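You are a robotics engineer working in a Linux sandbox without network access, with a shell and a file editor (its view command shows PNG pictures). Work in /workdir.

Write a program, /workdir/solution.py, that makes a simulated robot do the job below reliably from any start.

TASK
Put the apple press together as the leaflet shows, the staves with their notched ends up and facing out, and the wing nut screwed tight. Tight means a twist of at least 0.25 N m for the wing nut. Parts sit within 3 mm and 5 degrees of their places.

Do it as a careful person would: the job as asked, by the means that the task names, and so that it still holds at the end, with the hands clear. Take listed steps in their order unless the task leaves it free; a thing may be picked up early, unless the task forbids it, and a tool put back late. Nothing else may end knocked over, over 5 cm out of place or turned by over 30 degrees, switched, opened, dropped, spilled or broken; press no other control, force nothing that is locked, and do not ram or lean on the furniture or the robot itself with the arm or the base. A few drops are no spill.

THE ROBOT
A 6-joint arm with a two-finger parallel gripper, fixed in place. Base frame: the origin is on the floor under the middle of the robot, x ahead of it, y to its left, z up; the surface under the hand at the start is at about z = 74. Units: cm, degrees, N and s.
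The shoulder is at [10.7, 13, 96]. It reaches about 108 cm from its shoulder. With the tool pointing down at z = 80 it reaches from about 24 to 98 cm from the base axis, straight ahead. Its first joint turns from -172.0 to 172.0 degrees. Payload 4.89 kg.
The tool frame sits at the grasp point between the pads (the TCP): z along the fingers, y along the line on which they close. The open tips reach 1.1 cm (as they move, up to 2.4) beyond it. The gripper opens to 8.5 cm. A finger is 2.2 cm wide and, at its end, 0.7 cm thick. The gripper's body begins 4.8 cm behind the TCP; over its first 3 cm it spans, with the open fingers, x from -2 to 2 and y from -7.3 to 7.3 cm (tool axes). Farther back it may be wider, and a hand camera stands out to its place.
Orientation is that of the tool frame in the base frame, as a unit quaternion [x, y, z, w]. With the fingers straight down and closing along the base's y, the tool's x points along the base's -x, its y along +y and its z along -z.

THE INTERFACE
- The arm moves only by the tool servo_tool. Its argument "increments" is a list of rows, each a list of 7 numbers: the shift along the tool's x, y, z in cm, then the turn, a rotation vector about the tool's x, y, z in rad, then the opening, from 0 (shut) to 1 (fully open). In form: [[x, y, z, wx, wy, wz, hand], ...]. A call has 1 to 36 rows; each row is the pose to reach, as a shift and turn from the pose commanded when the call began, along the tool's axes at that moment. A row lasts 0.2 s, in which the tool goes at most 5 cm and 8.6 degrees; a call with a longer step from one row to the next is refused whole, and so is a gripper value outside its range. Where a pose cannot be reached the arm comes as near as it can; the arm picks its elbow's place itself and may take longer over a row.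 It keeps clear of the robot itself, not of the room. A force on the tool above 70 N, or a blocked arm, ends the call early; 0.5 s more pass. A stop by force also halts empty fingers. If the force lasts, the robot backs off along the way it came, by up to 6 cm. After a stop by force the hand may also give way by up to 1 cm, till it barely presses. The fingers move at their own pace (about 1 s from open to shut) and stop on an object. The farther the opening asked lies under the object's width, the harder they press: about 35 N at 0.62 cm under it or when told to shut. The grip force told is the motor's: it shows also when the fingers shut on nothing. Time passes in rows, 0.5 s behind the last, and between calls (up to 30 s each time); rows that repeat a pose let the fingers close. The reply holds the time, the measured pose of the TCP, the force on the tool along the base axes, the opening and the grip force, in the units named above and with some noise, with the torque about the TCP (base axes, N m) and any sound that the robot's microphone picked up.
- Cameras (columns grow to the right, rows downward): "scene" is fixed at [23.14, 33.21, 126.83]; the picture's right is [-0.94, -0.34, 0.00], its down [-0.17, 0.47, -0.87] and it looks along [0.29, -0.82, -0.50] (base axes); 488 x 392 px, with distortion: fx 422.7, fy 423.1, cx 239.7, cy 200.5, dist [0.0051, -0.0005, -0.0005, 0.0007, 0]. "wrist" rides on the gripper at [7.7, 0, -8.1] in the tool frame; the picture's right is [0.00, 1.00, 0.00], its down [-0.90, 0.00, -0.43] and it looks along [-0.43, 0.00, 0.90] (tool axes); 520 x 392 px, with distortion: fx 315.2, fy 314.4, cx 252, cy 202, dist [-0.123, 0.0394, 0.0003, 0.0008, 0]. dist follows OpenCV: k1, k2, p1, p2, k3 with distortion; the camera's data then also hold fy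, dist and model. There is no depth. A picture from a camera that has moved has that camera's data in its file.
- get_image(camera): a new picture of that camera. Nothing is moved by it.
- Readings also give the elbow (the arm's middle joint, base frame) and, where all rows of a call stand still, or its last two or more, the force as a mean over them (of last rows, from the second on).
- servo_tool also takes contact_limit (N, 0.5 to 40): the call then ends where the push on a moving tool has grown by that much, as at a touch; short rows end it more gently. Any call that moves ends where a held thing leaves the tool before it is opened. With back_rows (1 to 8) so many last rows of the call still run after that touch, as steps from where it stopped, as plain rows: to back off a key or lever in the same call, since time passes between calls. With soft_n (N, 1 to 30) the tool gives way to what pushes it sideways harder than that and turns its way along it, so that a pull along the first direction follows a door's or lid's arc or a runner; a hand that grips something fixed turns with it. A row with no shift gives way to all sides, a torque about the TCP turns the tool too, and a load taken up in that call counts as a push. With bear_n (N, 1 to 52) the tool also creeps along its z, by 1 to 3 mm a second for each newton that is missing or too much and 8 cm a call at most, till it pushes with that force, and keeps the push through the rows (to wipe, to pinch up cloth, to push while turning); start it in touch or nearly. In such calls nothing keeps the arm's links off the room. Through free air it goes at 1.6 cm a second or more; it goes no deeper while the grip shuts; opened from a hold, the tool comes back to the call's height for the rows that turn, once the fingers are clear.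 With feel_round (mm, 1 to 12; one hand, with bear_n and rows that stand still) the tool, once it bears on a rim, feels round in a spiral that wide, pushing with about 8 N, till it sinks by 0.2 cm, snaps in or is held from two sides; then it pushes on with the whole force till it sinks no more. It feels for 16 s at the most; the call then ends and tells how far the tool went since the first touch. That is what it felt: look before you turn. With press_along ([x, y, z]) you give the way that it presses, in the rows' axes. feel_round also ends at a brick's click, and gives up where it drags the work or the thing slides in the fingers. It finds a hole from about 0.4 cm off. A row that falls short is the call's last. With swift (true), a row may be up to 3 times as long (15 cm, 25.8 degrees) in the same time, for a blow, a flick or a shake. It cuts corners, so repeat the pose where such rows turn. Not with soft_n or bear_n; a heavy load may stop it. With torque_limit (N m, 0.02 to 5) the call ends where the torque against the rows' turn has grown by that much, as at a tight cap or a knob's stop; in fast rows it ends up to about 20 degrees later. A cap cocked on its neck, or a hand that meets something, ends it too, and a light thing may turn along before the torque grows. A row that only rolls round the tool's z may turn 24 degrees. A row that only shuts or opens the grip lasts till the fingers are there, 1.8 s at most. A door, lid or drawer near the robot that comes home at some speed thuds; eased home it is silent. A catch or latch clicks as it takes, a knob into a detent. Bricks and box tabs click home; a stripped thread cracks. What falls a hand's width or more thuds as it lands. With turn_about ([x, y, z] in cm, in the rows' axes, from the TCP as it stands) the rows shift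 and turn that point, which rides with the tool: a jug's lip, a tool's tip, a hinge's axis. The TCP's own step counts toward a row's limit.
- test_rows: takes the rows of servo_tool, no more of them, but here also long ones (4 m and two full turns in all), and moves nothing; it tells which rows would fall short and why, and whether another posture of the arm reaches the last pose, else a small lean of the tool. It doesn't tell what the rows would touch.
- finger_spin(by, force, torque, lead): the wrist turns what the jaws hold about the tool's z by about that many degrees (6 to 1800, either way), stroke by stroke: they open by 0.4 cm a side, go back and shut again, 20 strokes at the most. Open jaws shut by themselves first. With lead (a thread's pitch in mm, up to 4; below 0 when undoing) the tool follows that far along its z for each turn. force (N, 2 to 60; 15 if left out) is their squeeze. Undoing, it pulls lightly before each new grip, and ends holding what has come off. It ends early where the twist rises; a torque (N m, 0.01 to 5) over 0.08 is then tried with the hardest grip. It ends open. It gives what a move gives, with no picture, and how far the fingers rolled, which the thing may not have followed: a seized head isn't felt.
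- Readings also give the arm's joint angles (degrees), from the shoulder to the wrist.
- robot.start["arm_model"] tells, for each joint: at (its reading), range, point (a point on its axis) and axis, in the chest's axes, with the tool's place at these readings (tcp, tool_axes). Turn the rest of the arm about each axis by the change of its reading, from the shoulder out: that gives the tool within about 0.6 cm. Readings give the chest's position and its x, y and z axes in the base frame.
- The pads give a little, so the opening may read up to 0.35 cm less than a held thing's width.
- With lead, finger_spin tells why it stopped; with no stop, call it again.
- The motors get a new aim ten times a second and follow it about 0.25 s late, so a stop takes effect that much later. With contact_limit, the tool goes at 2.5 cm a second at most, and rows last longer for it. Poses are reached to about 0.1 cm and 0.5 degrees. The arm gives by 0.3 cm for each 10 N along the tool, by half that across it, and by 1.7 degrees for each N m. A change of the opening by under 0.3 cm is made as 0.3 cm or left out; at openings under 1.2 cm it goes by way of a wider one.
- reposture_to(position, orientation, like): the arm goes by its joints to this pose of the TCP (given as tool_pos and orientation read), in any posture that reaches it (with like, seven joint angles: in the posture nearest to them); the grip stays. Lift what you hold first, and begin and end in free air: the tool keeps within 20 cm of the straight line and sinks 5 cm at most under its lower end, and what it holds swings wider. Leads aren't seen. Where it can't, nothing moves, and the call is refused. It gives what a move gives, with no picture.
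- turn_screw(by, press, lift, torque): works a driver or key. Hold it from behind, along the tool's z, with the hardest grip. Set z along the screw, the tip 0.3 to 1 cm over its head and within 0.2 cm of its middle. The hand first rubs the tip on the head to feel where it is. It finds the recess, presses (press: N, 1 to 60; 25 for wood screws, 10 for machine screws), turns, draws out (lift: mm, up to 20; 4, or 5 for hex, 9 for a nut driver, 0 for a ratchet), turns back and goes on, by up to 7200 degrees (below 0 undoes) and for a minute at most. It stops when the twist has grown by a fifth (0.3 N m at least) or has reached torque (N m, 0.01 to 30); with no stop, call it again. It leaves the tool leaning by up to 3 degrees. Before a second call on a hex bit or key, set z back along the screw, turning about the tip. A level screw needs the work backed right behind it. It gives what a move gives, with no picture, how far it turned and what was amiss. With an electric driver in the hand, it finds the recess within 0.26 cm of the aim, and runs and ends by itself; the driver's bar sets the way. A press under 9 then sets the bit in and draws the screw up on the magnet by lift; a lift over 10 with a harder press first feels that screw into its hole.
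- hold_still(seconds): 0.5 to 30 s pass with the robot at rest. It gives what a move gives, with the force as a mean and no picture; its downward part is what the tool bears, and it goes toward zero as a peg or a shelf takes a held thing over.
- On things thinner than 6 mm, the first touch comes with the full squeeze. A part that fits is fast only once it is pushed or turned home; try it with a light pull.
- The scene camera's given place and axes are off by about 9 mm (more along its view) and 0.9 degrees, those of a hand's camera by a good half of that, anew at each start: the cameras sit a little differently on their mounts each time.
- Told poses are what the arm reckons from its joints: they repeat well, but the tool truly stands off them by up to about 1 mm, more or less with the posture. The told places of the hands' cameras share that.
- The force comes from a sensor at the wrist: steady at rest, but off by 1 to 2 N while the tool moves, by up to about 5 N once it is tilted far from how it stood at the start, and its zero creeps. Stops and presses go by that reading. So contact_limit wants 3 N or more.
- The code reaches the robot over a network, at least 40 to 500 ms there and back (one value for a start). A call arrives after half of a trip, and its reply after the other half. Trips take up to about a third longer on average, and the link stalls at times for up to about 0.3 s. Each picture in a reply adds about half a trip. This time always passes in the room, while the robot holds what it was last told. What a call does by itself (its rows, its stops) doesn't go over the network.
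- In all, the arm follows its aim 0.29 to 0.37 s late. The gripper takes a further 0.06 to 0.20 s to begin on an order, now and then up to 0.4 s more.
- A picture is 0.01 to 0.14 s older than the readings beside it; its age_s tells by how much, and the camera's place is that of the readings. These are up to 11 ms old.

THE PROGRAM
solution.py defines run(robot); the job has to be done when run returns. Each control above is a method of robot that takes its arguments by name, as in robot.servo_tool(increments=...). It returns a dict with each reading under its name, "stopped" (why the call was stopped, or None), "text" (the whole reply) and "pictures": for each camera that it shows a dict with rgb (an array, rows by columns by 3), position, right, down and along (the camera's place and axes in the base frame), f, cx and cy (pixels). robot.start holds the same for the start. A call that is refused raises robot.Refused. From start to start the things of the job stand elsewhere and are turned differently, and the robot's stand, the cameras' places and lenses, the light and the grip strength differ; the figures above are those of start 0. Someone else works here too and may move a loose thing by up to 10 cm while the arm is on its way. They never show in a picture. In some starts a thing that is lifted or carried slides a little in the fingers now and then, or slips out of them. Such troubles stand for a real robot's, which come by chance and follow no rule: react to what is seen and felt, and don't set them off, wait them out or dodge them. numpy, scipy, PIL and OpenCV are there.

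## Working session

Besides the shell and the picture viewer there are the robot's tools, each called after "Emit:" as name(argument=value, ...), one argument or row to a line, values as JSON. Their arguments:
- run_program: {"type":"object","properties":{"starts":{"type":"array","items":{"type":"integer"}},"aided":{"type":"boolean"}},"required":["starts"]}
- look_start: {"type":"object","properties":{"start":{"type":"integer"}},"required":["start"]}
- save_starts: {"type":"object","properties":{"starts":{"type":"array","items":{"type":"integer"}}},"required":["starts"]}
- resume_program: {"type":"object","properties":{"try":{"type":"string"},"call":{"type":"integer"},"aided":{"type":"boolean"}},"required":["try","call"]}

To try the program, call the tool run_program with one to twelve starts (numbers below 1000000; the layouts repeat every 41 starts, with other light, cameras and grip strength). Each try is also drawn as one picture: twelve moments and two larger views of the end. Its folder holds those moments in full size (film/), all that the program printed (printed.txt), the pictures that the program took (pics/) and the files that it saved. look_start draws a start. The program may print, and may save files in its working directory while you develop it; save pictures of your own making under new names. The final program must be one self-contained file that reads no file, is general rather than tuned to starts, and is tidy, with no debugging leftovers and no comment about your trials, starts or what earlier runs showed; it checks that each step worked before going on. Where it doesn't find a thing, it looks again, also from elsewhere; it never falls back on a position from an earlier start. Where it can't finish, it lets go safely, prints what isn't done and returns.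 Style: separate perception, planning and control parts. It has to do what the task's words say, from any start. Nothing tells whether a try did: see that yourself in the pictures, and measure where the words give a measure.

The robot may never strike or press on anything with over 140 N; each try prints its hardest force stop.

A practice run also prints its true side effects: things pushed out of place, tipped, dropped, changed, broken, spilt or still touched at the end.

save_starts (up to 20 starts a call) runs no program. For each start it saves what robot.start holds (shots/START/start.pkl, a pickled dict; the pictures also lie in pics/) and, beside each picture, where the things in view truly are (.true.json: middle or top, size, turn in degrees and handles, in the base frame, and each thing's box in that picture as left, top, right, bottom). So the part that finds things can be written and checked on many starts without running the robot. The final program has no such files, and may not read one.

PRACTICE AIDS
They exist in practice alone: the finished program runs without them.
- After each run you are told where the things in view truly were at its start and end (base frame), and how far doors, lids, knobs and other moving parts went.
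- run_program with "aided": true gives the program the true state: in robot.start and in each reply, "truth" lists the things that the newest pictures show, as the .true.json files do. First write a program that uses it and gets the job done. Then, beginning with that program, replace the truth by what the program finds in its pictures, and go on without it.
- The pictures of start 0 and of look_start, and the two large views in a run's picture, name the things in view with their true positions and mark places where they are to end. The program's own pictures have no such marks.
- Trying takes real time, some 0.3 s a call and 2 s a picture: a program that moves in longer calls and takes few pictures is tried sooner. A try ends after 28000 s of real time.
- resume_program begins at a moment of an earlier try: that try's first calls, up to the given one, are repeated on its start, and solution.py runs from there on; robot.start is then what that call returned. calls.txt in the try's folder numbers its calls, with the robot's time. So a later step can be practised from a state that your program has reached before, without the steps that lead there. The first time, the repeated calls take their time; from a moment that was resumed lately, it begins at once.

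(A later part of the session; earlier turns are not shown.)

```bash
cd /workdir; ls dev dev/src; wc -l dev/src/*
```

```text
dev:
build.py
data.py
geo.py
go.sh
lib0.py
off.py
rep.py
rep2.py
sheet.py
show.py
src
src_v1
src_v2
survey_run.py
t10.py
t11.py
t12.py
t13.py
t14.py
t15.py
t16.py
t17.py
t18.py
t19.py
t2.py
t20.py
t21.py
t22.py
t3.py
t4.py
t5.py
t6.py
t7.py
t8.py
t9.py
t_base.py
t_dims.py
tab.py
vis.py
x1.py
x2.py
x3.py
x_common.py
x_end.py

dev/src:
a_geometry.py
b_shapes.py
c_pictures.py
d_find.py
e_plan.py
f_arm.py
g_job.py
   241 dev/src/a_geometry.py
   176 dev/src/b_shapes.py
   272 dev/src/c_pictures.py
   335 dev/src/d_find.py
   466 dev/src/e_plan.py
   110 dev/src/f_arm.py
   470 dev/src/g_job.py
  2070 total
```

```bash
cd /workdir/dev; cat src/a_geometry.py src/b_shapes.py
```

```text
"""Puts the apple press together as its leaflet shows.

The parts go on in the leaflet's order: strainer, eight staves, hoop, follower,
pressing block, collar, wing nut.  The file has five parts: geometry and the
shapes of things, perception, planning, control, and the job itself.
Lengths are in cm; poses are 4 x 4 matrices in the robot's base frame.
"""
import functools
import itertools
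from collections import namedtuple

import cv2
import numpy as np
from scipy import ndimage
from scipy.spatial import ConvexHull
from scipy.spatial.transform import Rotation

# =============================================================================
# Geometry
# =============================================================================

TABLE = 74.0
UP = np.array([0.0, 0.0, 1.0])


def unit(v):
    v = np.asarray(v, float)
    return v / np.linalg.norm(v, axis=-1, keepdims=True)


def frame(rotation=np.eye(3), origin=(0, 0, 0)):
    pose = np.eye(4)
    pose[:3, :3], pose[:3, 3] = rotation, origin
    return pose


def shift(x=0.0, y=0.0, z=0.0):
    return frame(origin=(x, y, z))


def turn(axis, degrees):
    return frame(Rotation.from_euler(axis, degrees, degrees=True).as_matrix())


def flat(x, y, heading=0.0, z=TABLE):
    """The pose of something that stands upright."""
    return shift(x, y, z) @ turn("z", heading)


def inverse(pose):
    return frame(pose[:3, :3].T, -pose[:3, :3].T @ pose[:3, 3])


def carry(pose, points):
    return np.asarray(points, float) @ pose[:3, :3].T + pose[:3, 3]


def from_twist(twist):
    """A pose from a shift and a rotation vector."""
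    return frame(Rotation.from_rotvec(twist[3:]).as_matrix(), twist[:3])


def to_twist(pose):
    return np.r_[pose[:3, 3], Rotation.from_matrix(pose[:3, :3]).as_rotvec()]


def between(a, b, share):
    return a @ from_twist(to_twist(inverse(a) @ b) * share)


def gap(a, b):
    """Distance and angle in degrees between two poses."""
    twist = to_twist(inverse(a) @ b)
    return np.linalg.norm(twist[:3]), np.degrees(np.linalg.norm(twist[3:]))


def raised(pose, height):
    return shift(z=height) @ pose


def heading_of(pose):
    return np.degrees(np.arctan2(pose[1, 0], pose[0, 0]))


def lean_of(pose):
    return np.degrees(np.arccos(np.clip(pose[2, 2], -1, 1)))


def wrap(degrees, period=360.0):
    return (degrees + period / 2) % period - period / 2


def circle(radius, z=0.0, count=48, centre=(0, 0)):
    a = np.arange(count) * 2 * np.pi / count
    return np.c_[centre[0] + radius * np.cos(a), centre[1] + radius * np.sin(a), np.full(count, z)]


def grid(*axes):
    return np.stack(np.meshgrid(*axes, indexing="ij"), -1)


def spread(starts, ends, spacing):
    """Points along line segments, and the index of the segment of each."""
    counts = np.maximum(1, np.round(np.linalg.norm(ends - starts, axis=1) / spacing)).astype(int)
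    index = np.repeat(np.arange(len(starts)), counts)
    share = (np.arange(len(index)) - np.repeat(np.cumsum(counts) - counts, counts) + 0.5) / counts[index]
    return starts[index] + (ends - starts)[index] * share[:, None], index


class Solid:
    """A convex body, given by its corners."""

    def __init__(self, points):
        points = np.asarray(points, float)
        hull = ConvexHull(points)
        self.corners = points[hull.vertices]
        self.planes = np.unique(hull.equations.round(6), axis=0)
        face, side = np.nonzero(hull.neighbors > np.arange(len(hull.neighbors))[:, None])
        normals = np.stack([hull.equations[face, :3], hull.equations[hull.neighbors[face, side], :3]], 1)
        real = (normals[:, 0] * normals[:, 1]).sum(1) < 0.9999
        self.normals = normals[real]
        self.starts = points[hull.simplices[face, (side + 1) % 3]][real]
        self.ends = points[hull.simplices[face, (side + 2) % 3]][real]

    def distance(self, points):
        """A lower bound of each point's distance; below zero inside."""
        return (points @ self.planes[:, :3].T + self.planes[:, 3]).max(-1)

    def crossed(self, eye, points, grow=0.0, beyond=False):
        """Whether the sight line to each point (or on past it) meets the body."""
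        offset = self.planes[:, :3] @ eye + self.planes[:, 3] - grow
        slope = (points - eye) @ self.planes[:, :3].T
        where = -offset / np.where(np.abs(slope) < 1e-9, 1e-9, slope)
        enter = np.where(slope < 0, where, 0).max(1)
        leave = np.where(slope >= 0, where, np.inf if beyond else 1).min(1, initial=1e9)
        return enter < np.minimum(leave, 1e9 if beyond else 1)

    def skin(self, spacing):
        """Points all over the surface."""
        points = [self.corners, spread(self.starts, self.ends, 0.7 * spacing)[0]]
        low, high = self.corners.min(0), self.corners.max(0)
        inner = grid(*(np.linspace(a, b, int((b - a) / spacing) + 2) for a, b in zip(low, high))).reshape(-1, 3)
        depth = inner @ self.planes[:, :3].T + self.planes[:, 3]
        near = (depth.max(1) < 1e-6) & (depth.max(1) > -0.7 * spacing)
        return np.concatenate(points + [(inner - depth.max(1)[:, None] * self.planes[depth.argmax(1), :3])[near]])

    def outline(self, eye):
        """The edges of the silhouette, with the outward direction at each."""
        facing = np.einsum("ijk,ik->ij", self.normals, eye - self.starts) > 0
        rim = facing[:, 0] != facing[:, 1]
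        return self.starts[rim], self.ends[rim], self.normals[rim].sum(1)


def box(x, y, z):
    return Solid(list(itertools.product(x, y, z)))


class Drum(Solid):
    """An upright cylinder; its bore counts for distances only."""

    def __init__(self, radius, low, high, bore=-np.inf):
        count = 48 if radius > 3 else 24
        super().__init__(np.r_[circle(radius, low, count), circle(radius, high, count)])
        self.sizes = radius, low, high, bore

    def distance(self, points):
        radius, low, high, bore = self.sizes
        r, z = np.hypot(points[..., 0], points[..., 1]), points[..., 2]
        return np.maximum(np.maximum(r - radius, bore - r), np.maximum(low - z, z - high))


OUTLINE, SHADE, CREASE = range(3)


def dark_patch(loop, dark_inside=True, face=1.0):
    """The edges of a level loop (anticlockwise) where a face meets something darker."""
    loop = np.asarray(loop, float)
    ends = np.roll(loop, -1, 0)
    inward = unit(np.cross(UP, ends - loop))
    return loop, ends, inward if dark_inside else -inward, np.tile(UP * face, (len(loop), 1)), np.full(len(loop), SHADE)


def crease(start, end, face):
    """An edge between two faces, either of which may be the darker."""
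    return [start], [end], [np.cross(face, np.subtract(end, start))], [face], [CREASE]


class Shape:
    """A thing's form: convex solids of one colour, and dark patches and creases on their faces.

    Where given, only the solids of outlined show as edges, and those of bulk take up its room.
    """

    def __init__(self, name, colour, solids, patches=(), outlined=None, bulk=None):
        self.name, self.colour, self.solids = name, colour, solids
        self.outlined = solids if outlined is None else outlined
        self.bulk = bulk or solids
        self.patches = [np.concatenate(column) for column in zip(*patches)]
        self.corners = np.concatenate([solid.corners for solid in self.bulk])
        self.middle = (self.corners.min(0) + self.corners.max(0)) / 2
        self.radius = np.linalg.norm(self.corners - self.middle, axis=1).max()

    def distance(self, points):
        return np.min([solid.distance(points) for solid in self.bulk], 0)

    def hides(self, eye, points, grow=0.0):
        hidden = np.zeros(len(points), bool)
        for solid in self.solids:
            hidden |= solid.crossed(eye, points, grow)
        return hidden

    def edges(self, eye, spacing):
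        """Points on the edges seen from eye: place, whole edge, outward way, and kind."""
        found = []
        for solid in self.outlined:
            starts, ends, outward = solid.outline(eye)
            points, index = spread(starts, ends, spacing)
            free = np.ones(len(points), bool)
            for other in self.solids:
                if other is not solid:
                    free &= ~other.crossed(eye, points + 0.06 * unit(outward[index]), beyond=True)
            found.append((points[free], (ends - starts)[index][free], outward[index][free], np.full(free.sum(), OUTLINE)))
        if self.patches:
            starts, ends, dark, face, kind = self.patches
            points, index = spread(starts, ends, spacing)
            free = (unit(eye - points) * face[index]).sum(1) > 0.25
            free &= ~self.hides(eye, points + 0.03 * face[index], -0.01)
            found.append((points[free], (ends - starts)[index][free], dark[index][free], kind[index][free]))
        return [np.concatenate(column) for column in zip(*found)]


class Thing:
    """A shape at a pose; one that lies askew keeps the pictures that fix its pose, and its play in a fit."""

    def __init__(self, shape, pose):
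        self.shape, self.pose, self.askew, self.play = shape, pose, [], None

    @property
    def middle(self):
        return carry(self.pose, self.shape.middle)

# =============================================================================
# Shapes of the things and of the hand
# =============================================================================
# Each part's origin is the middle of its underside.  A stave's notch faces its +x.

RIM_RADIUS, RIM_TOP, PAN_RADIUS, PAN_BOTTOM = 9.48, 4.38, 9.15, 2.27
SPOUT_END, SPOUT_HALF, SPOUT_BOTTOM, SPOUT_TOP = 11.73, 1.08, 2.6, 4.1
RING_TOP, RING_INNER, RING_OUTER = 4.6, 5.0, 7.255
POCKET_INNER, POCKET_OUTER, POCKET_HALF, BULGE = 5.33, 6.8, 1.94, 0.27
FLOOR, SPINDLE_RADIUS, SPINDLE_TOP = 3.0, 0.6, 19.9
STAVE_HALF, STAVE_INNER, STAVE_OUTER, STAVE_NOTCH, STAVE_TIP = 1.88, 5.37, 6.77, 6.42, 6.09
STAVE_SHOULDER, STAVE_BEVEL, STAVE_HEIGHT = 8.6, 10.5, 11.0
STAVE_MIDDLE = (STAVE_INNER + STAVE_OUTER) / 2
SIEVE_RADIUS, SIEVE_TOP, SIEVE_INNER, SIEVE_OUTER, SIEVE_HOLE = 4.6, 0.38, 2.19, 3.78, 0.263
HUB_RADIUS, HUB_TOP, BORE = 1.2, 2.3, 0.665
HOOP_INNER, HOOP_OUTER, HOOP_HEIGHT, LUG_END, LUG_HALF = 6.52, 6.81, 1.72, 9.55, 0.66
DISC_RADIUS, DISC_TOP, TUBE_RADIUS, TUBE_TOP = 4.93, 1.05, 1.47, 9.1
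BLOCK_LONG, BLOCK_WIDE, BLOCK_TOP = 4.37, 2.08, 2.34
COLLAR_RADIUS, COLLAR_TOP = 1.83, 1.18
NUT_RADIUS, NUT_TOP, WING_HALF, NUT_SPAN = 1.18, 2.0, 0.33, 5.56
THREAD_START, PITCH = 19.4, 0.175
WING = [(1.1, 0.36), (2.19, 0.85), (2.78, 2.06), (2.65, 3.12), (2.31, 3.38), (1.73, 3.31), (1.1, 2.05)]
HOLDER_LONG, HOLDER_WIDE, HOLDER_PLATE = 10.6, 4.52, 0.5
RAIL_LONG, RAIL_INNER, RAIL_OUTER, RAIL_TOP = 10.54, 1.2, 4.22, 2.5
LEAFLET_HALF, LEAFLET_RIDGE, LEAFLET_TOP, LEAFLET_DEPTH = 21.07, 15.1, 27.3, 18.4


def arc_section(inner, outer, half, z):
    """A section with a flat inner side and a rounded outer side."""
    y = np.linspace(-half, half, 7)
    x = outer - BULGE * (y / half) ** 2
    return np.c_[np.r_[inner, x, inner], np.r_[-half, y, half], np.full(9, z)]


def octagon(apothem, z):
    return carry(turn("z", 22.5), circle(apothem / np.cos(np.pi / 8), z, 8))


def make_base():
    """The spout points along +x, in line with the first pocket."""
    pan = Solid(np.r_[circle(PAN_RADIUS, PAN_BOTTOM, 72), circle(RIM_RADIUS, RIM_TOP, 72)])
    spout = box((PAN_RADIUS - 0.2, SPOUT_END), (-SPOUT_HALF, SPOUT_HALF), (SPOUT_BOTTOM, SPOUT_TOP))
    spindle = Drum(SPINDLE_RADIUS, FLOOR, SPINDLE_TOP)
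    pocket = arc_section(POCKET_INNER, POCKET_OUTER, POCKET_HALF, RING_TOP)
    patches = [dark_patch(carry(turn("z", 45 * k), pocket)) for k in range(8)]
    patches.append(dark_patch(octagon(RING_OUTER, RING_TOP), dark_inside=False))
    bulk = [Drum(RIM_RADIUS, 0, RING_TOP, RING_INNER), Drum(RIM_RADIUS, 0, FLOOR), spout, spindle]
    shape = Shape("base", "red", [pan, spout, spindle], patches, outlined=[pan, spout], bulk=bulk)
    shape.hides = lambda eye, points, grow=0.0: spindle.crossed(eye, points, grow + 0.15)
    return shape


def make_stave():
    def section(outer, z, half=STAVE_HALF):
        return arc_section(STAVE_INNER, outer, half, z) - [STAVE_MIDDLE, 0, 0]

    body = Solid(np.r_[section(STAVE_OUTER, 0), section(STAVE_OUTER, STAVE_SHOULDER)])
    head = Solid(np.r_[section(STAVE_NOTCH, STAVE_SHOULDER - 1), section(STAVE_NOTCH, STAVE_BEVEL),
                       section(STAVE_TIP, STAVE_HEIGHT)])
    creases = []
    for side, (outer, z) in itertools.product((1, -1), ((STAVE_OUTER, STAVE_SHOULDER), (STAVE_TIP, STAVE_HEIGHT))):
        creases.append(crease(*section(outer, z)[::side][:2], (0, -side, 0)))
    return Shape("stave", "oak", [body, head], creases)


def sieve_holes():
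    return np.r_[circle(SIEVE_INNER, SIEVE_TOP, 8), circle(SIEVE_OUTER, SIEVE_TOP, 16)]


def make_strainer():
    patches = [dark_patch(circle(SIEVE_HOLE, SIEVE_TOP, 6, hole) + 0.0) for hole in sieve_holes()]
    patches.append(dark_patch(circle(BORE, HUB_TOP, 24)))
    solids = [Drum(SIEVE_RADIUS, 0, SIEVE_TOP), Drum(HUB_RADIUS, 0, HUB_TOP)]
    return Shape("strainer", "steel", solids, patches, outlined=[])


def make_hoop():
    count = 40
    outer, inner = circle(HOOP_OUTER, 0, count), circle(HOOP_INNER, 0, count)
    solids = []
    for k in range(count):
        foot = np.array([outer[k - 1], outer[k], inner[k - 1], inner[k]])
        solids.append(Solid(np.r_[foot, foot + HOOP_HEIGHT * UP]))
    lugs = [box((side * (HOOP_INNER + 0.1), side * LUG_END), (-LUG_HALF, LUG_HALF), (0, HOOP_HEIGHT)) for side in (1, -1)]
    return Shape("hoop", "iron", solids + lugs, bulk=[Drum(HOOP_OUTER, 0, HOOP_HEIGHT, HOOP_INNER)] + lugs)


def make_follower():
    solids = [Drum(DISC_RADIUS, 0, DISC_TOP), Drum(TUBE_RADIUS, 0.5, TUBE_TOP)]
    return Shape("follower", "beech", solids, [dark_patch(circle(BORE, TUBE_TOP, 24))])


def make_block():
    solid = box((-BLOCK_LONG, BLOCK_LONG), (-BLOCK_WIDE, BLOCK_WIDE), (0, BLOCK_TOP))
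    return Shape("block", "walnut", [solid])


def make_collar():
    return Shape("collar", "brass", [Drum(COLLAR_RADIUS, 0, COLLAR_TOP)])


def make_nut():
    wings = [Solid([(side * x, y, z) for x, z in WING for y in (-WING_HALF, WING_HALF)]) for side in (1, -1)]
    return Shape("wing nut", "red", [Drum(NUT_RADIUS - 0.02, 0, NUT_TOP)] + wings)


def make_holder():
    plate = box((-HOLDER_LONG, HOLDER_LONG), (-HOLDER_WIDE, HOLDER_WIDE), (0, HOLDER_PLATE))
    rails = [box((-RAIL_LONG, RAIL_LONG), (side * RAIL_INNER, side * RAIL_OUTER), (0, RAIL_TOP)) for side in (1, -1)]
    return Shape("stave holder", "pine", [plate] + rails)


def make_leaflet():
    """The origin is the middle of the lower edge; the sheet leans back toward +x."""
    section = [(0, 0), (LEAFLET_RIDGE, LEAFLET_TOP), (LEAFLET_DEPTH, 0)]
    return Shape("leaflet", "paper", [Solid([(x, y, z) for x, z in section for y in (-LEAFLET_HALF, LEAFLET_HALF)])])


BASE, STAVE, STRAINER, HOOP = make_base(), make_stave(), make_strainer(), make_hoop()
FOLLOWER, BLOCK, COLLAR, NUT = make_follower(), make_block(), make_collar(), make_nut()
LEAFLET = make_leaflet()
HOLDER = make_holder()
FOLLOWER_ON_SIDE = turn("y", 90 + np.degrees(np.arctan2(DISC_RADIUS - TUBE_RADIUS, TUBE_TOP - DISC_TOP)))

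WIDEST = 8.5
PAD_GAP, PAD_HALF, PAD_TIP, PAD_RUBBER, PAD_BACK = 4.228, 1.09, 1.055, 0.14, -2.67
CAMERA_MOUNT = shift(7.675, 0, -8.04) @ turn("y", -25.46) @ turn("z", 90)


def tip_reach(opening):
    """How far the fingertips stand beyond the grasp point."""
    return 5.72 * np.sqrt(1 - ((opening / 2 - 0.57) / 5.72) ** 2) - 3.31


@functools.lru_cache(None)
def make_hand(opening):
    """The gripper in the tool's frame; its bulk takes in the body and the camera."""
    h, tip = opening / 2, tip_reach(opening)
    knuckle = np.radians(46.0 * (1 - opening / WIDEST))
    elbow = (3.06 + 3.17 * np.cos(knuckle - 0.12), -8.3 + 3.17 * np.sin(knuckle - 0.12))

    def link(side, a, b, half_x, thick):
        ring = circle(thick, count=8)[:, :2]
        return Solid([(x, side * y, z) for y, z in np.r_[ring + a, ring + b] for x in (-half_x, half_x)])

    pads = [box((-1.1, 1.1), (side * h, side * (h + 0.72)), (tip - 3.75, tip)) for side in (1, -1)]
    rest = []
    for side in (1, -1):
        rest += [box((-0.8, 0.8), (side * (h + 0.7), side * (h + 1.4)), (tip - 4.5, tip - 0.8)),
                 link(side, (h + 0.75, tip - 4.45), (h + 2.55, tip - 5.1), 1.35, 0.62),
                 link(side, (h + 2.55, tip - 5.1), elbow, 1.2, 0.7),
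                 link(side, (3.06, -8.3), elbow, 1.2, 0.7),
                 link(side, (1.32, -7.7), (h + 0.75, tip - 4.45), 1.95, 0.6)]
    rest.append(box((-2, 2), (-4.3, 4.3), (-9.6, -6.5)))
    behind = [Drum(3.9, -15, -9.5), box((-5.4, -3), (-1.5, 1.5), (-12.8, -8.2)), box((3, 8), (-1.3, 1.3), (-13, -10.3)),
              Solid(carry(shift(8.2, 0, -10.3) @ turn("y", -25.5), box(*[(-1.5, 1.5)] * 3).corners))]
    return Shape("hand", "iron", pads + rest, bulk=pads + rest + behind)



def make_pad_marks():
    """Sharp edges on the two open pads: the tip, the far side, and two of the bright flank."""
    edges = []
    for side in (1, -1):
        inner, flank = side * PAD_GAP, side * (PAD_GAP + PAD_RUBBER)
        near, far = PAD_TIP - 3.5, PAD_TIP - 0.7
        edges += [((-0.6, inner, PAD_TIP), (0.6, inner, PAD_TIP), (0, 0, -1), (0, -side, 0)),
                  ((-PAD_HALF, inner, near), (-PAD_HALF, inner, far), (1, 0, 0), (0, -side, 0)),
                  ((PAD_HALF, flank, near), (PAD_HALF, flank, far), (0, -side, 0), (1, 0, 0)),
                  ((PAD_HALF, flank + side * 0.1, PAD_BACK), (PAD_HALF, flank + side * 0.55, PAD_BACK),
                   (0, 0, -1), (1, 0, 0))]
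    marks = (*np.array(edges, float).swapaxes(0, 1), np.full(len(edges), SHADE))
    return Shape("pads", "iron", [box((-1, 1), (-1, 1), (-30, -29))], [marks], outlined=[])


PAD_MARKS = make_pad_marks()
```

```bash
cd /workdir/dev; cat src/c_pictures.py
```

```text
# =============================================================================
# Perception: pictures, colours and the fitting of shapes to edges
# =============================================================================

# Hue is (G - B) / (R - B) and saturation (R - B) / R, with the table taken as grey.
# Each colour: the ranges of hue and of saturation that belong to it.
COLOURS = {
    "red": ((-0.15, 0.18), (0.30, 1.10)),
    "walnut": ((0.325, 0.44), (0.30, 0.64)),
    "oak": ((0.385, 0.535), (0.45, 0.90)),
    "beech": ((0.44, 0.60), (0.36, 0.68)),
    "pine": ((0.555, 0.70), (0.24, 0.52)),
    "brass": ((0.53, 1.10), (0.20, 1.10)),
    "floor": ((0.20, 0.335), (0.40, 0.80)),
}


def step(values, edge, width):
    return np.clip((values - edge) / width + 0.5, 0, 1)


def sample(image, pixels):
    """The image's values at pixel positions (any leading shape), interpolated."""
    where = np.ascontiguousarray(pixels.reshape(-1, 2), np.float32)
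    padded = np.zeros((-(-len(where) // 1024) * 1024 or 1024, 2), np.float32)
    padded[:len(where)] = where
    values = cv2.remap(image, padded.reshape(-1, 1024, 2), None, cv2.INTER_LINEAR, borderMode=cv2.BORDER_REPLICATE)
    return values.reshape(-1, *image.shape[2:])[:len(where)].reshape(*pixels.shape[:-1], *image.shape[2:])


def dark_spots(image):
    """Where the image has small round dark spots."""
    logarithm, found = np.log(image + 0.1), 0
    for size in (0.8, 2.0, 3.5):
        smooth = cv2.GaussianBlur(logarithm, (0, 0), size)
        xx, yy, xy = (cv2.Sobel(smooth, -1, a, b) / 4 for a, b in ((2, 0), (0, 2), (1, 1)))
        found = np.maximum(found, (size ** 2 + 1) * ((xx + yy) / 2 - 1.5 * np.hypot((xx - yy) / 2, xy)))
    return step(found, 0.04, 0.04)


class Eye:
    """What is known of the hand's camera: where it sits and what it takes for grey."""

    def __init__(self):
        self.mount = CAMERA_MOUNT.copy()
        self.grey = None

    def balance(self, images):
        pixels = np.concatenate([image[:240:3, ::3].reshape(-1, 3) for image in images]).astype(float) + 1
        pixels = pixels[(pixels.min(1) > 0.72 * pixels.max(1)) & (pixels.max(1) > 70) & (pixels.max(1) < 245)]
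        tint = np.log(pixels / pixels[:, 1:2])
        middle = np.median(tint, 0)
        for reach in (0.06, 0.04, 0.03, 0.03):
            middle = np.median(tint[np.abs(tint - middle).max(1) < reach], 0)
        self.grey = np.exp(middle)


class Picture:
    """A picture of the hand's camera, with the pose of the tool when it was taken and what it held."""

    def __init__(self, data, eye, opening, load=None):
        self.eye, self.opening, self.load, self.raw = eye, opening, load, np.asarray(data["rgb"])
        axes = np.array([data["right"], data["down"], data["along"]], float).T
        self.tool = frame(Rotation.from_matrix(axes).as_matrix(), data["position"]) @ inverse(CAMERA_MOUNT)
        self.focal = np.array([data["f"], data.get("fy", data["f"])], float)
        self.centre = np.array([data["cx"], data["cy"]], float)
        self.distortion = np.array(data.get("dist", np.zeros(5)), float)
        self.size = np.array(self.raw.shape[1::-1])
        self.maps = {}

    @property
    def camera(self):
        return self.tool @ self.eye.mount

    def lens(self, points):
        """Pixels of points given in the camera's axes; far off for those out of view."""
        depth = np.maximum(points[..., 2], 1e-3)
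        x, y = np.clip(points[..., 0] / depth, -1.6, 1.6), np.clip(points[..., 1] / depth, -1.6, 1.6)
        k1, k2, p1, p2, k3 = self.distortion
        r = x * x + y * y
        bulge = 1 + r * (k1 + r * (k2 + r * k3))
        u = x * bulge + 2 * p1 * x * y + p2 * (r + 2 * x * x)
        v = y * bulge + p1 * (r + 2 * y * y) + 2 * p2 * x * y
        return np.stack([u, v], -1) * self.focal + self.centre

    def project(self, points):
        return self.lens(carry(inverse(self.camera), points))

    def within(self, pixels, margin=2):
        return ((pixels > margin) & (pixels < self.size - 1 - margin)).all(-1)

    def shows(self, pixels):
        """Whether pixels lie in the picture, clear of the fingers and their load."""
        return self.within(pixels) & (sample(self.map("hand"), pixels) < 0.5)

    def paint(self, shape, pose, mask=None):
        """The mask of a shape whose pose is given in the base frame."""
        mask = np.zeros(self.size[::-1], np.float32) if mask is None else mask
        view = inverse(self.camera) @ pose
        for solid in shape.solids:
            points = carry(view, np.r_[solid.corners, spread(solid.starts, solid.ends, 1.5)[0]])
            points = points[points[:, 2] > 1]
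            if len(points) > 2:
                hull = cv2.convexHull(np.round(self.lens(points) * 8).astype(np.int32))
                cv2.fillConvexPoly(mask, hull, 1.0, shift=3)
        return mask

    def map(self, name):
        if name not in self.maps:
            self.maps[name] = self.make_map(name).astype(np.float32)
        return self.maps[name]

    def make_map(self, name):
        if name in ("fingers", "hand"):
            mask = self.paint(make_hand(round(min(self.opening, WIDEST), 1)), self.tool)
            if name == "hand" and self.load:
                self.paint(self.load.shape, self.tool @ self.load.pose, mask)
            return cv2.dilate(mask, np.ones((9, 9), np.uint8))
        if name == "rgb":
            rgb = self.raw / self.eye.grey
            level = rgb[:250:2, ::2].reshape(-1, 3)
            level = level[(np.ptp(level, axis=1) < 0.07 * level[:, 1]) & (level[:, 1] > 55), 1]
            return rgb / (np.median(level) if len(level) > 500 else 125.0)
        red, green, blue = cv2.split(cv2.GaussianBlur(self.map("rgb"), (0, 0), 0.7))
        saturation = (red - blue) / (red + 0.02)
        grey = 1 - step(np.abs(saturation), 0.2, 0.1)
        if name == "iron":
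            ground = cv2.blur(cv2.morphologyEx(green, cv2.MORPH_CLOSE, np.ones((35, 35), np.uint8)), (15, 15))
            return grey * (1 - step(green / ground.clip(0.6, 1.1), 0.70, 0.2))
        if name == "steel":
            return grey * cv2.dilate(dark_spots(green), np.ones((5, 5), np.uint8))
        if name == "table":
            return (1 - step(np.abs(saturation), 0.06, 0.03)) * step(green, 0.55, 0.1)
        if name == "paper":
            return step(saturation, 0.055, 0.03) * (1 - step(saturation, 0.2, 0.04)) * step(green, 1.05, 0.15)
        if name == "empty":
            return np.maximum(self.map("table"), cv2.erode(self.map("floor"), np.ones((3, 3), np.uint8)))
        (hue_low, hue_high), (low, high) = COLOURS[name]
        hue = (green - blue) / np.maximum(red - blue, 0.02)
        glare = step(self.raw[..., :2].min(2), 238.0, 12) * (name == "brass")
        return np.maximum(glare, step(hue, hue_low, 0.04) * (1 - step(hue, hue_high, 0.04))
                          * step(saturation, low, 0.08) * (1 - step(saturation, high, 0.08)) * step(red, 0.13, 0.06))


LONG_EDGE = 8  # the errors along one straight edge go together, so it is worth only so many points


class Edges:
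    """The edges of a thing in one picture: where its shape puts them, and where they are seen."""

    def __init__(self, picture, thing, reach, others=(), held=False):
        self.picture, self.thing, self.held = picture, thing, held
        view = self.view()
        eye = inverse(view)[:3, 3]
        spacing = 3.0 * np.linalg.norm(eye - thing.shape.middle) / picture.focal[0]
        points, tangent, outward, kind = thing.shape.edges(eye, spacing)
        pixels = picture.lens(carry(view, points))
        along = picture.lens(carry(view, points + 0.01 * unit(tangent))) - pixels
        keep = picture.within(pixels, 4) & (np.linalg.norm(along, axis=1) > 1e-3)
        along = along / np.maximum(np.linalg.norm(along, axis=1, keepdims=True), 1e-9)
        normal = along[:, ::-1] * [1, -1]
        out = picture.lens(carry(view, points + 0.01 * unit(outward))) - pixels
        normal *= np.where((normal * out).sum(1) < 0, -1, 1)[:, None]
        if not held:
            keep &= picture.shows(pixels)
        elif thing.shape is not PAD_MARKS:
            keep &= (sample(picture.map("fingers"), pixels) < 0.5) | (kind == CREASE)
        world = picture.camera @ view
        for other in others:
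            if other is not thing and keep.any():
                relative = inverse(other.pose) @ world
                keep[keep] = ~other.shape.hides(carry(relative, eye), carry(relative, points[keep]), 0.05)
        self.points, self.normal, self.kind = points[keep], normal[keep], kind[keep, None]
        self.worth = np.minimum(1, LONG_EDGE * spacing / np.linalg.norm(tangent[keep], axis=1))
        self.seen, self.weight = self.search(pixels[keep], along[keep], reach)

    def view(self):
        """The thing's pose in the camera's axes; a held thing's pose is in the tool's frame."""
        camera = self.picture.eye.mount if self.held else self.picture.camera
        return inverse(camera) @ self.thing.pose

    def search(self, pixels, along, reach):
        """Looks across each expected edge for a change of colour of the right kind."""
        if not len(pixels):
            return pixels, np.zeros(0)
        offsets = np.arange(-reach - 2, reach + 2.01, 0.5)
        lines = pixels[:, None] + offsets[:, None] * self.normal[:, None]
        picture, colour = self.picture, self.thing.shape.colour
        rgb = sum(sample(picture.map("rgb"), lines + side * along[:, None]) for side in (-0.7, 0.7)) / 2
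        slope = (rgb[:, 2:] - rgb[:, :-2])[:, 3:-3]
        strength = np.linalg.norm(slope, axis=2)
        score = np.where(self.kind == CREASE, strength, np.maximum(-slope @ [0.7, 0.5, 0.3], 0))
        if (self.kind == OUTLINE).any():
            belongs = sample(picture.map(colour), lines)
            leaves = np.clip(belongs[:, :-8] - belongs[:, 8:], 0, 1)
            outline = strength * leaves
            if colour == "iron":
                outline = np.maximum(outline, slope.mean(2))
            if colour == "brass" and self.held:
                outline = strength
            score = np.where(self.kind == OUTLINE, outline, score)
        strength = np.where(self.kind == SHADE, score, strength)
        peak = np.zeros(score.shape, bool)
        peak[:, 1:-1] = (strength[:, 1:-1] >= strength[:, :-2]) & (strength[:, 1:-1] > strength[:, 2:])
        offsets = offsets[4:-4]
        rank = np.sqrt(score) * peak * np.exp(-0.5 * (offsets / (0.8 * reach)) ** 2)
        best = np.clip(rank.argmax(1), 1, len(offsets) - 2)
        rows = np.arange(len(best))
        before, at, after = (strength[rows, best + k] for k in (-1, 0, 1))
        finer = np.clip(0.5 * (before - after) / np.minimum(before - 2 * at + after, -1e-6), -0.5, 0.5)
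        weight = step(score[rows, best] * peak[rows, best], 0.06, 0.06)
        return pixels + (offsets[best] + 0.5 * finer)[:, None] * self.normal, weight

    def misfit(self):
        return ((self.picture.lens(carry(self.view(), self.points)) - self.seen) * self.normal).sum(1)

    def slopes(self):
        """How the misfit changes with a twist of the thing and with one of the camera."""
        view = self.view()
        inside = carry(view, self.points)
        at = self.picture.lens(inside)
        slope = np.stack([((self.picture.lens(inside + 1e-3 * axis) - at) * self.normal).sum(1) / 1e-3
                          for axis in np.eye(3)], 1)
        local = slope @ view[:3, :3]
        return np.c_[local, np.cross(self.points, local)], -np.c_[slope, np.cross(inside, slope)]

    def agreement(self, tolerance=1.0):
        """The number of edge points that are seen where the shape puts them, and of all.

        Of a held thing the long edges count for less, for they look the same when it slides.
        """
        worth = self.worth if self.held else np.ones(len(self.points))
        return ((np.abs(self.misfit()) < tolerance) * self.weight) @ worth, worth.sum()


STANDING = np.array([3.0, 3.0, 0.003, 0.0005, 0.0005, 0.5])
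ANY_WAY = np.array([2.0, 2.0, 2.0, 0.3, 0.3, 0.3])
MOUNT_PLAY = np.array([0.5, 0.5, 0.5, 0.012, 0.012, 0.012])
EDGE_NOISE = 1.0


def fit(thing, pictures, play=STANDING, reaches=(8, 4, 2.5, 2), others=(), held=False, pivot=None, calibrate=False):
    """Moves the thing until its edges lie on those in the pictures.

    play is how far it may be off along and about the axes that its pose is given in (turning
    about pivot); with calibrate the camera's mount is found as well.  Returns the share of its edges that is then seen in place.
    """
    eye, prior = pictures[0].eye, thing.pose.copy()
    axes = np.kron(np.eye(4), prior[:3, :3])
    axes[6:, 6:] = np.eye(6)
    axes[:3, 3:6] = prior[:3, :3] @ np.cross(thing.shape.middle if pivot is None else pivot, np.eye(3))
    firmness = axes.T @ np.diag(1 / np.r_[play, MOUNT_PLAY if calibrate else np.full(6, 1e-6)] ** 2) @ axes
    for reach in reaches:
        found = [Edges(picture, thing, reach, others, held) for picture in pictures]
        found = [edges for edges in found if len(edges.points)]
        marks = [Edges(picture, Thing(PAD_MARKS, np.eye(4)), reach, held=True) for picture in pictures[:3 * calibrate]]
        for scale in (0.5 * reach, 0.35 * reach, 0.25 * reach):
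            off = np.r_[to_twist(inverse(prior) @ thing.pose), to_twist(inverse(CAMERA_MOUNT) @ eye.mount) * calibrate]
            normal, right = firmness, firmness @ off
            for edges in found + marks:
                misfit, slopes = edges.misfit(), np.hstack(edges.slopes())
                slopes[:, :6] *= edges.thing is thing
                weight = edges.weight * edges.worth / (1 + (misfit / scale) ** 2) ** 2 / EDGE_NOISE ** 2
                normal = normal + slopes.T @ (slopes * weight[:, None])
                right = right + slopes.T @ (misfit * weight)
            change = -np.linalg.solve(normal, right)
            thing.pose = thing.pose @ from_twist(change[:6])
            if calibrate:
                eye.mount = eye.mount @ from_twist(change[6:])
    good, total = np.sum([edges.agreement() for edges in found] + [(0, 0)], axis=0)
    return good / max(total, 25)
```

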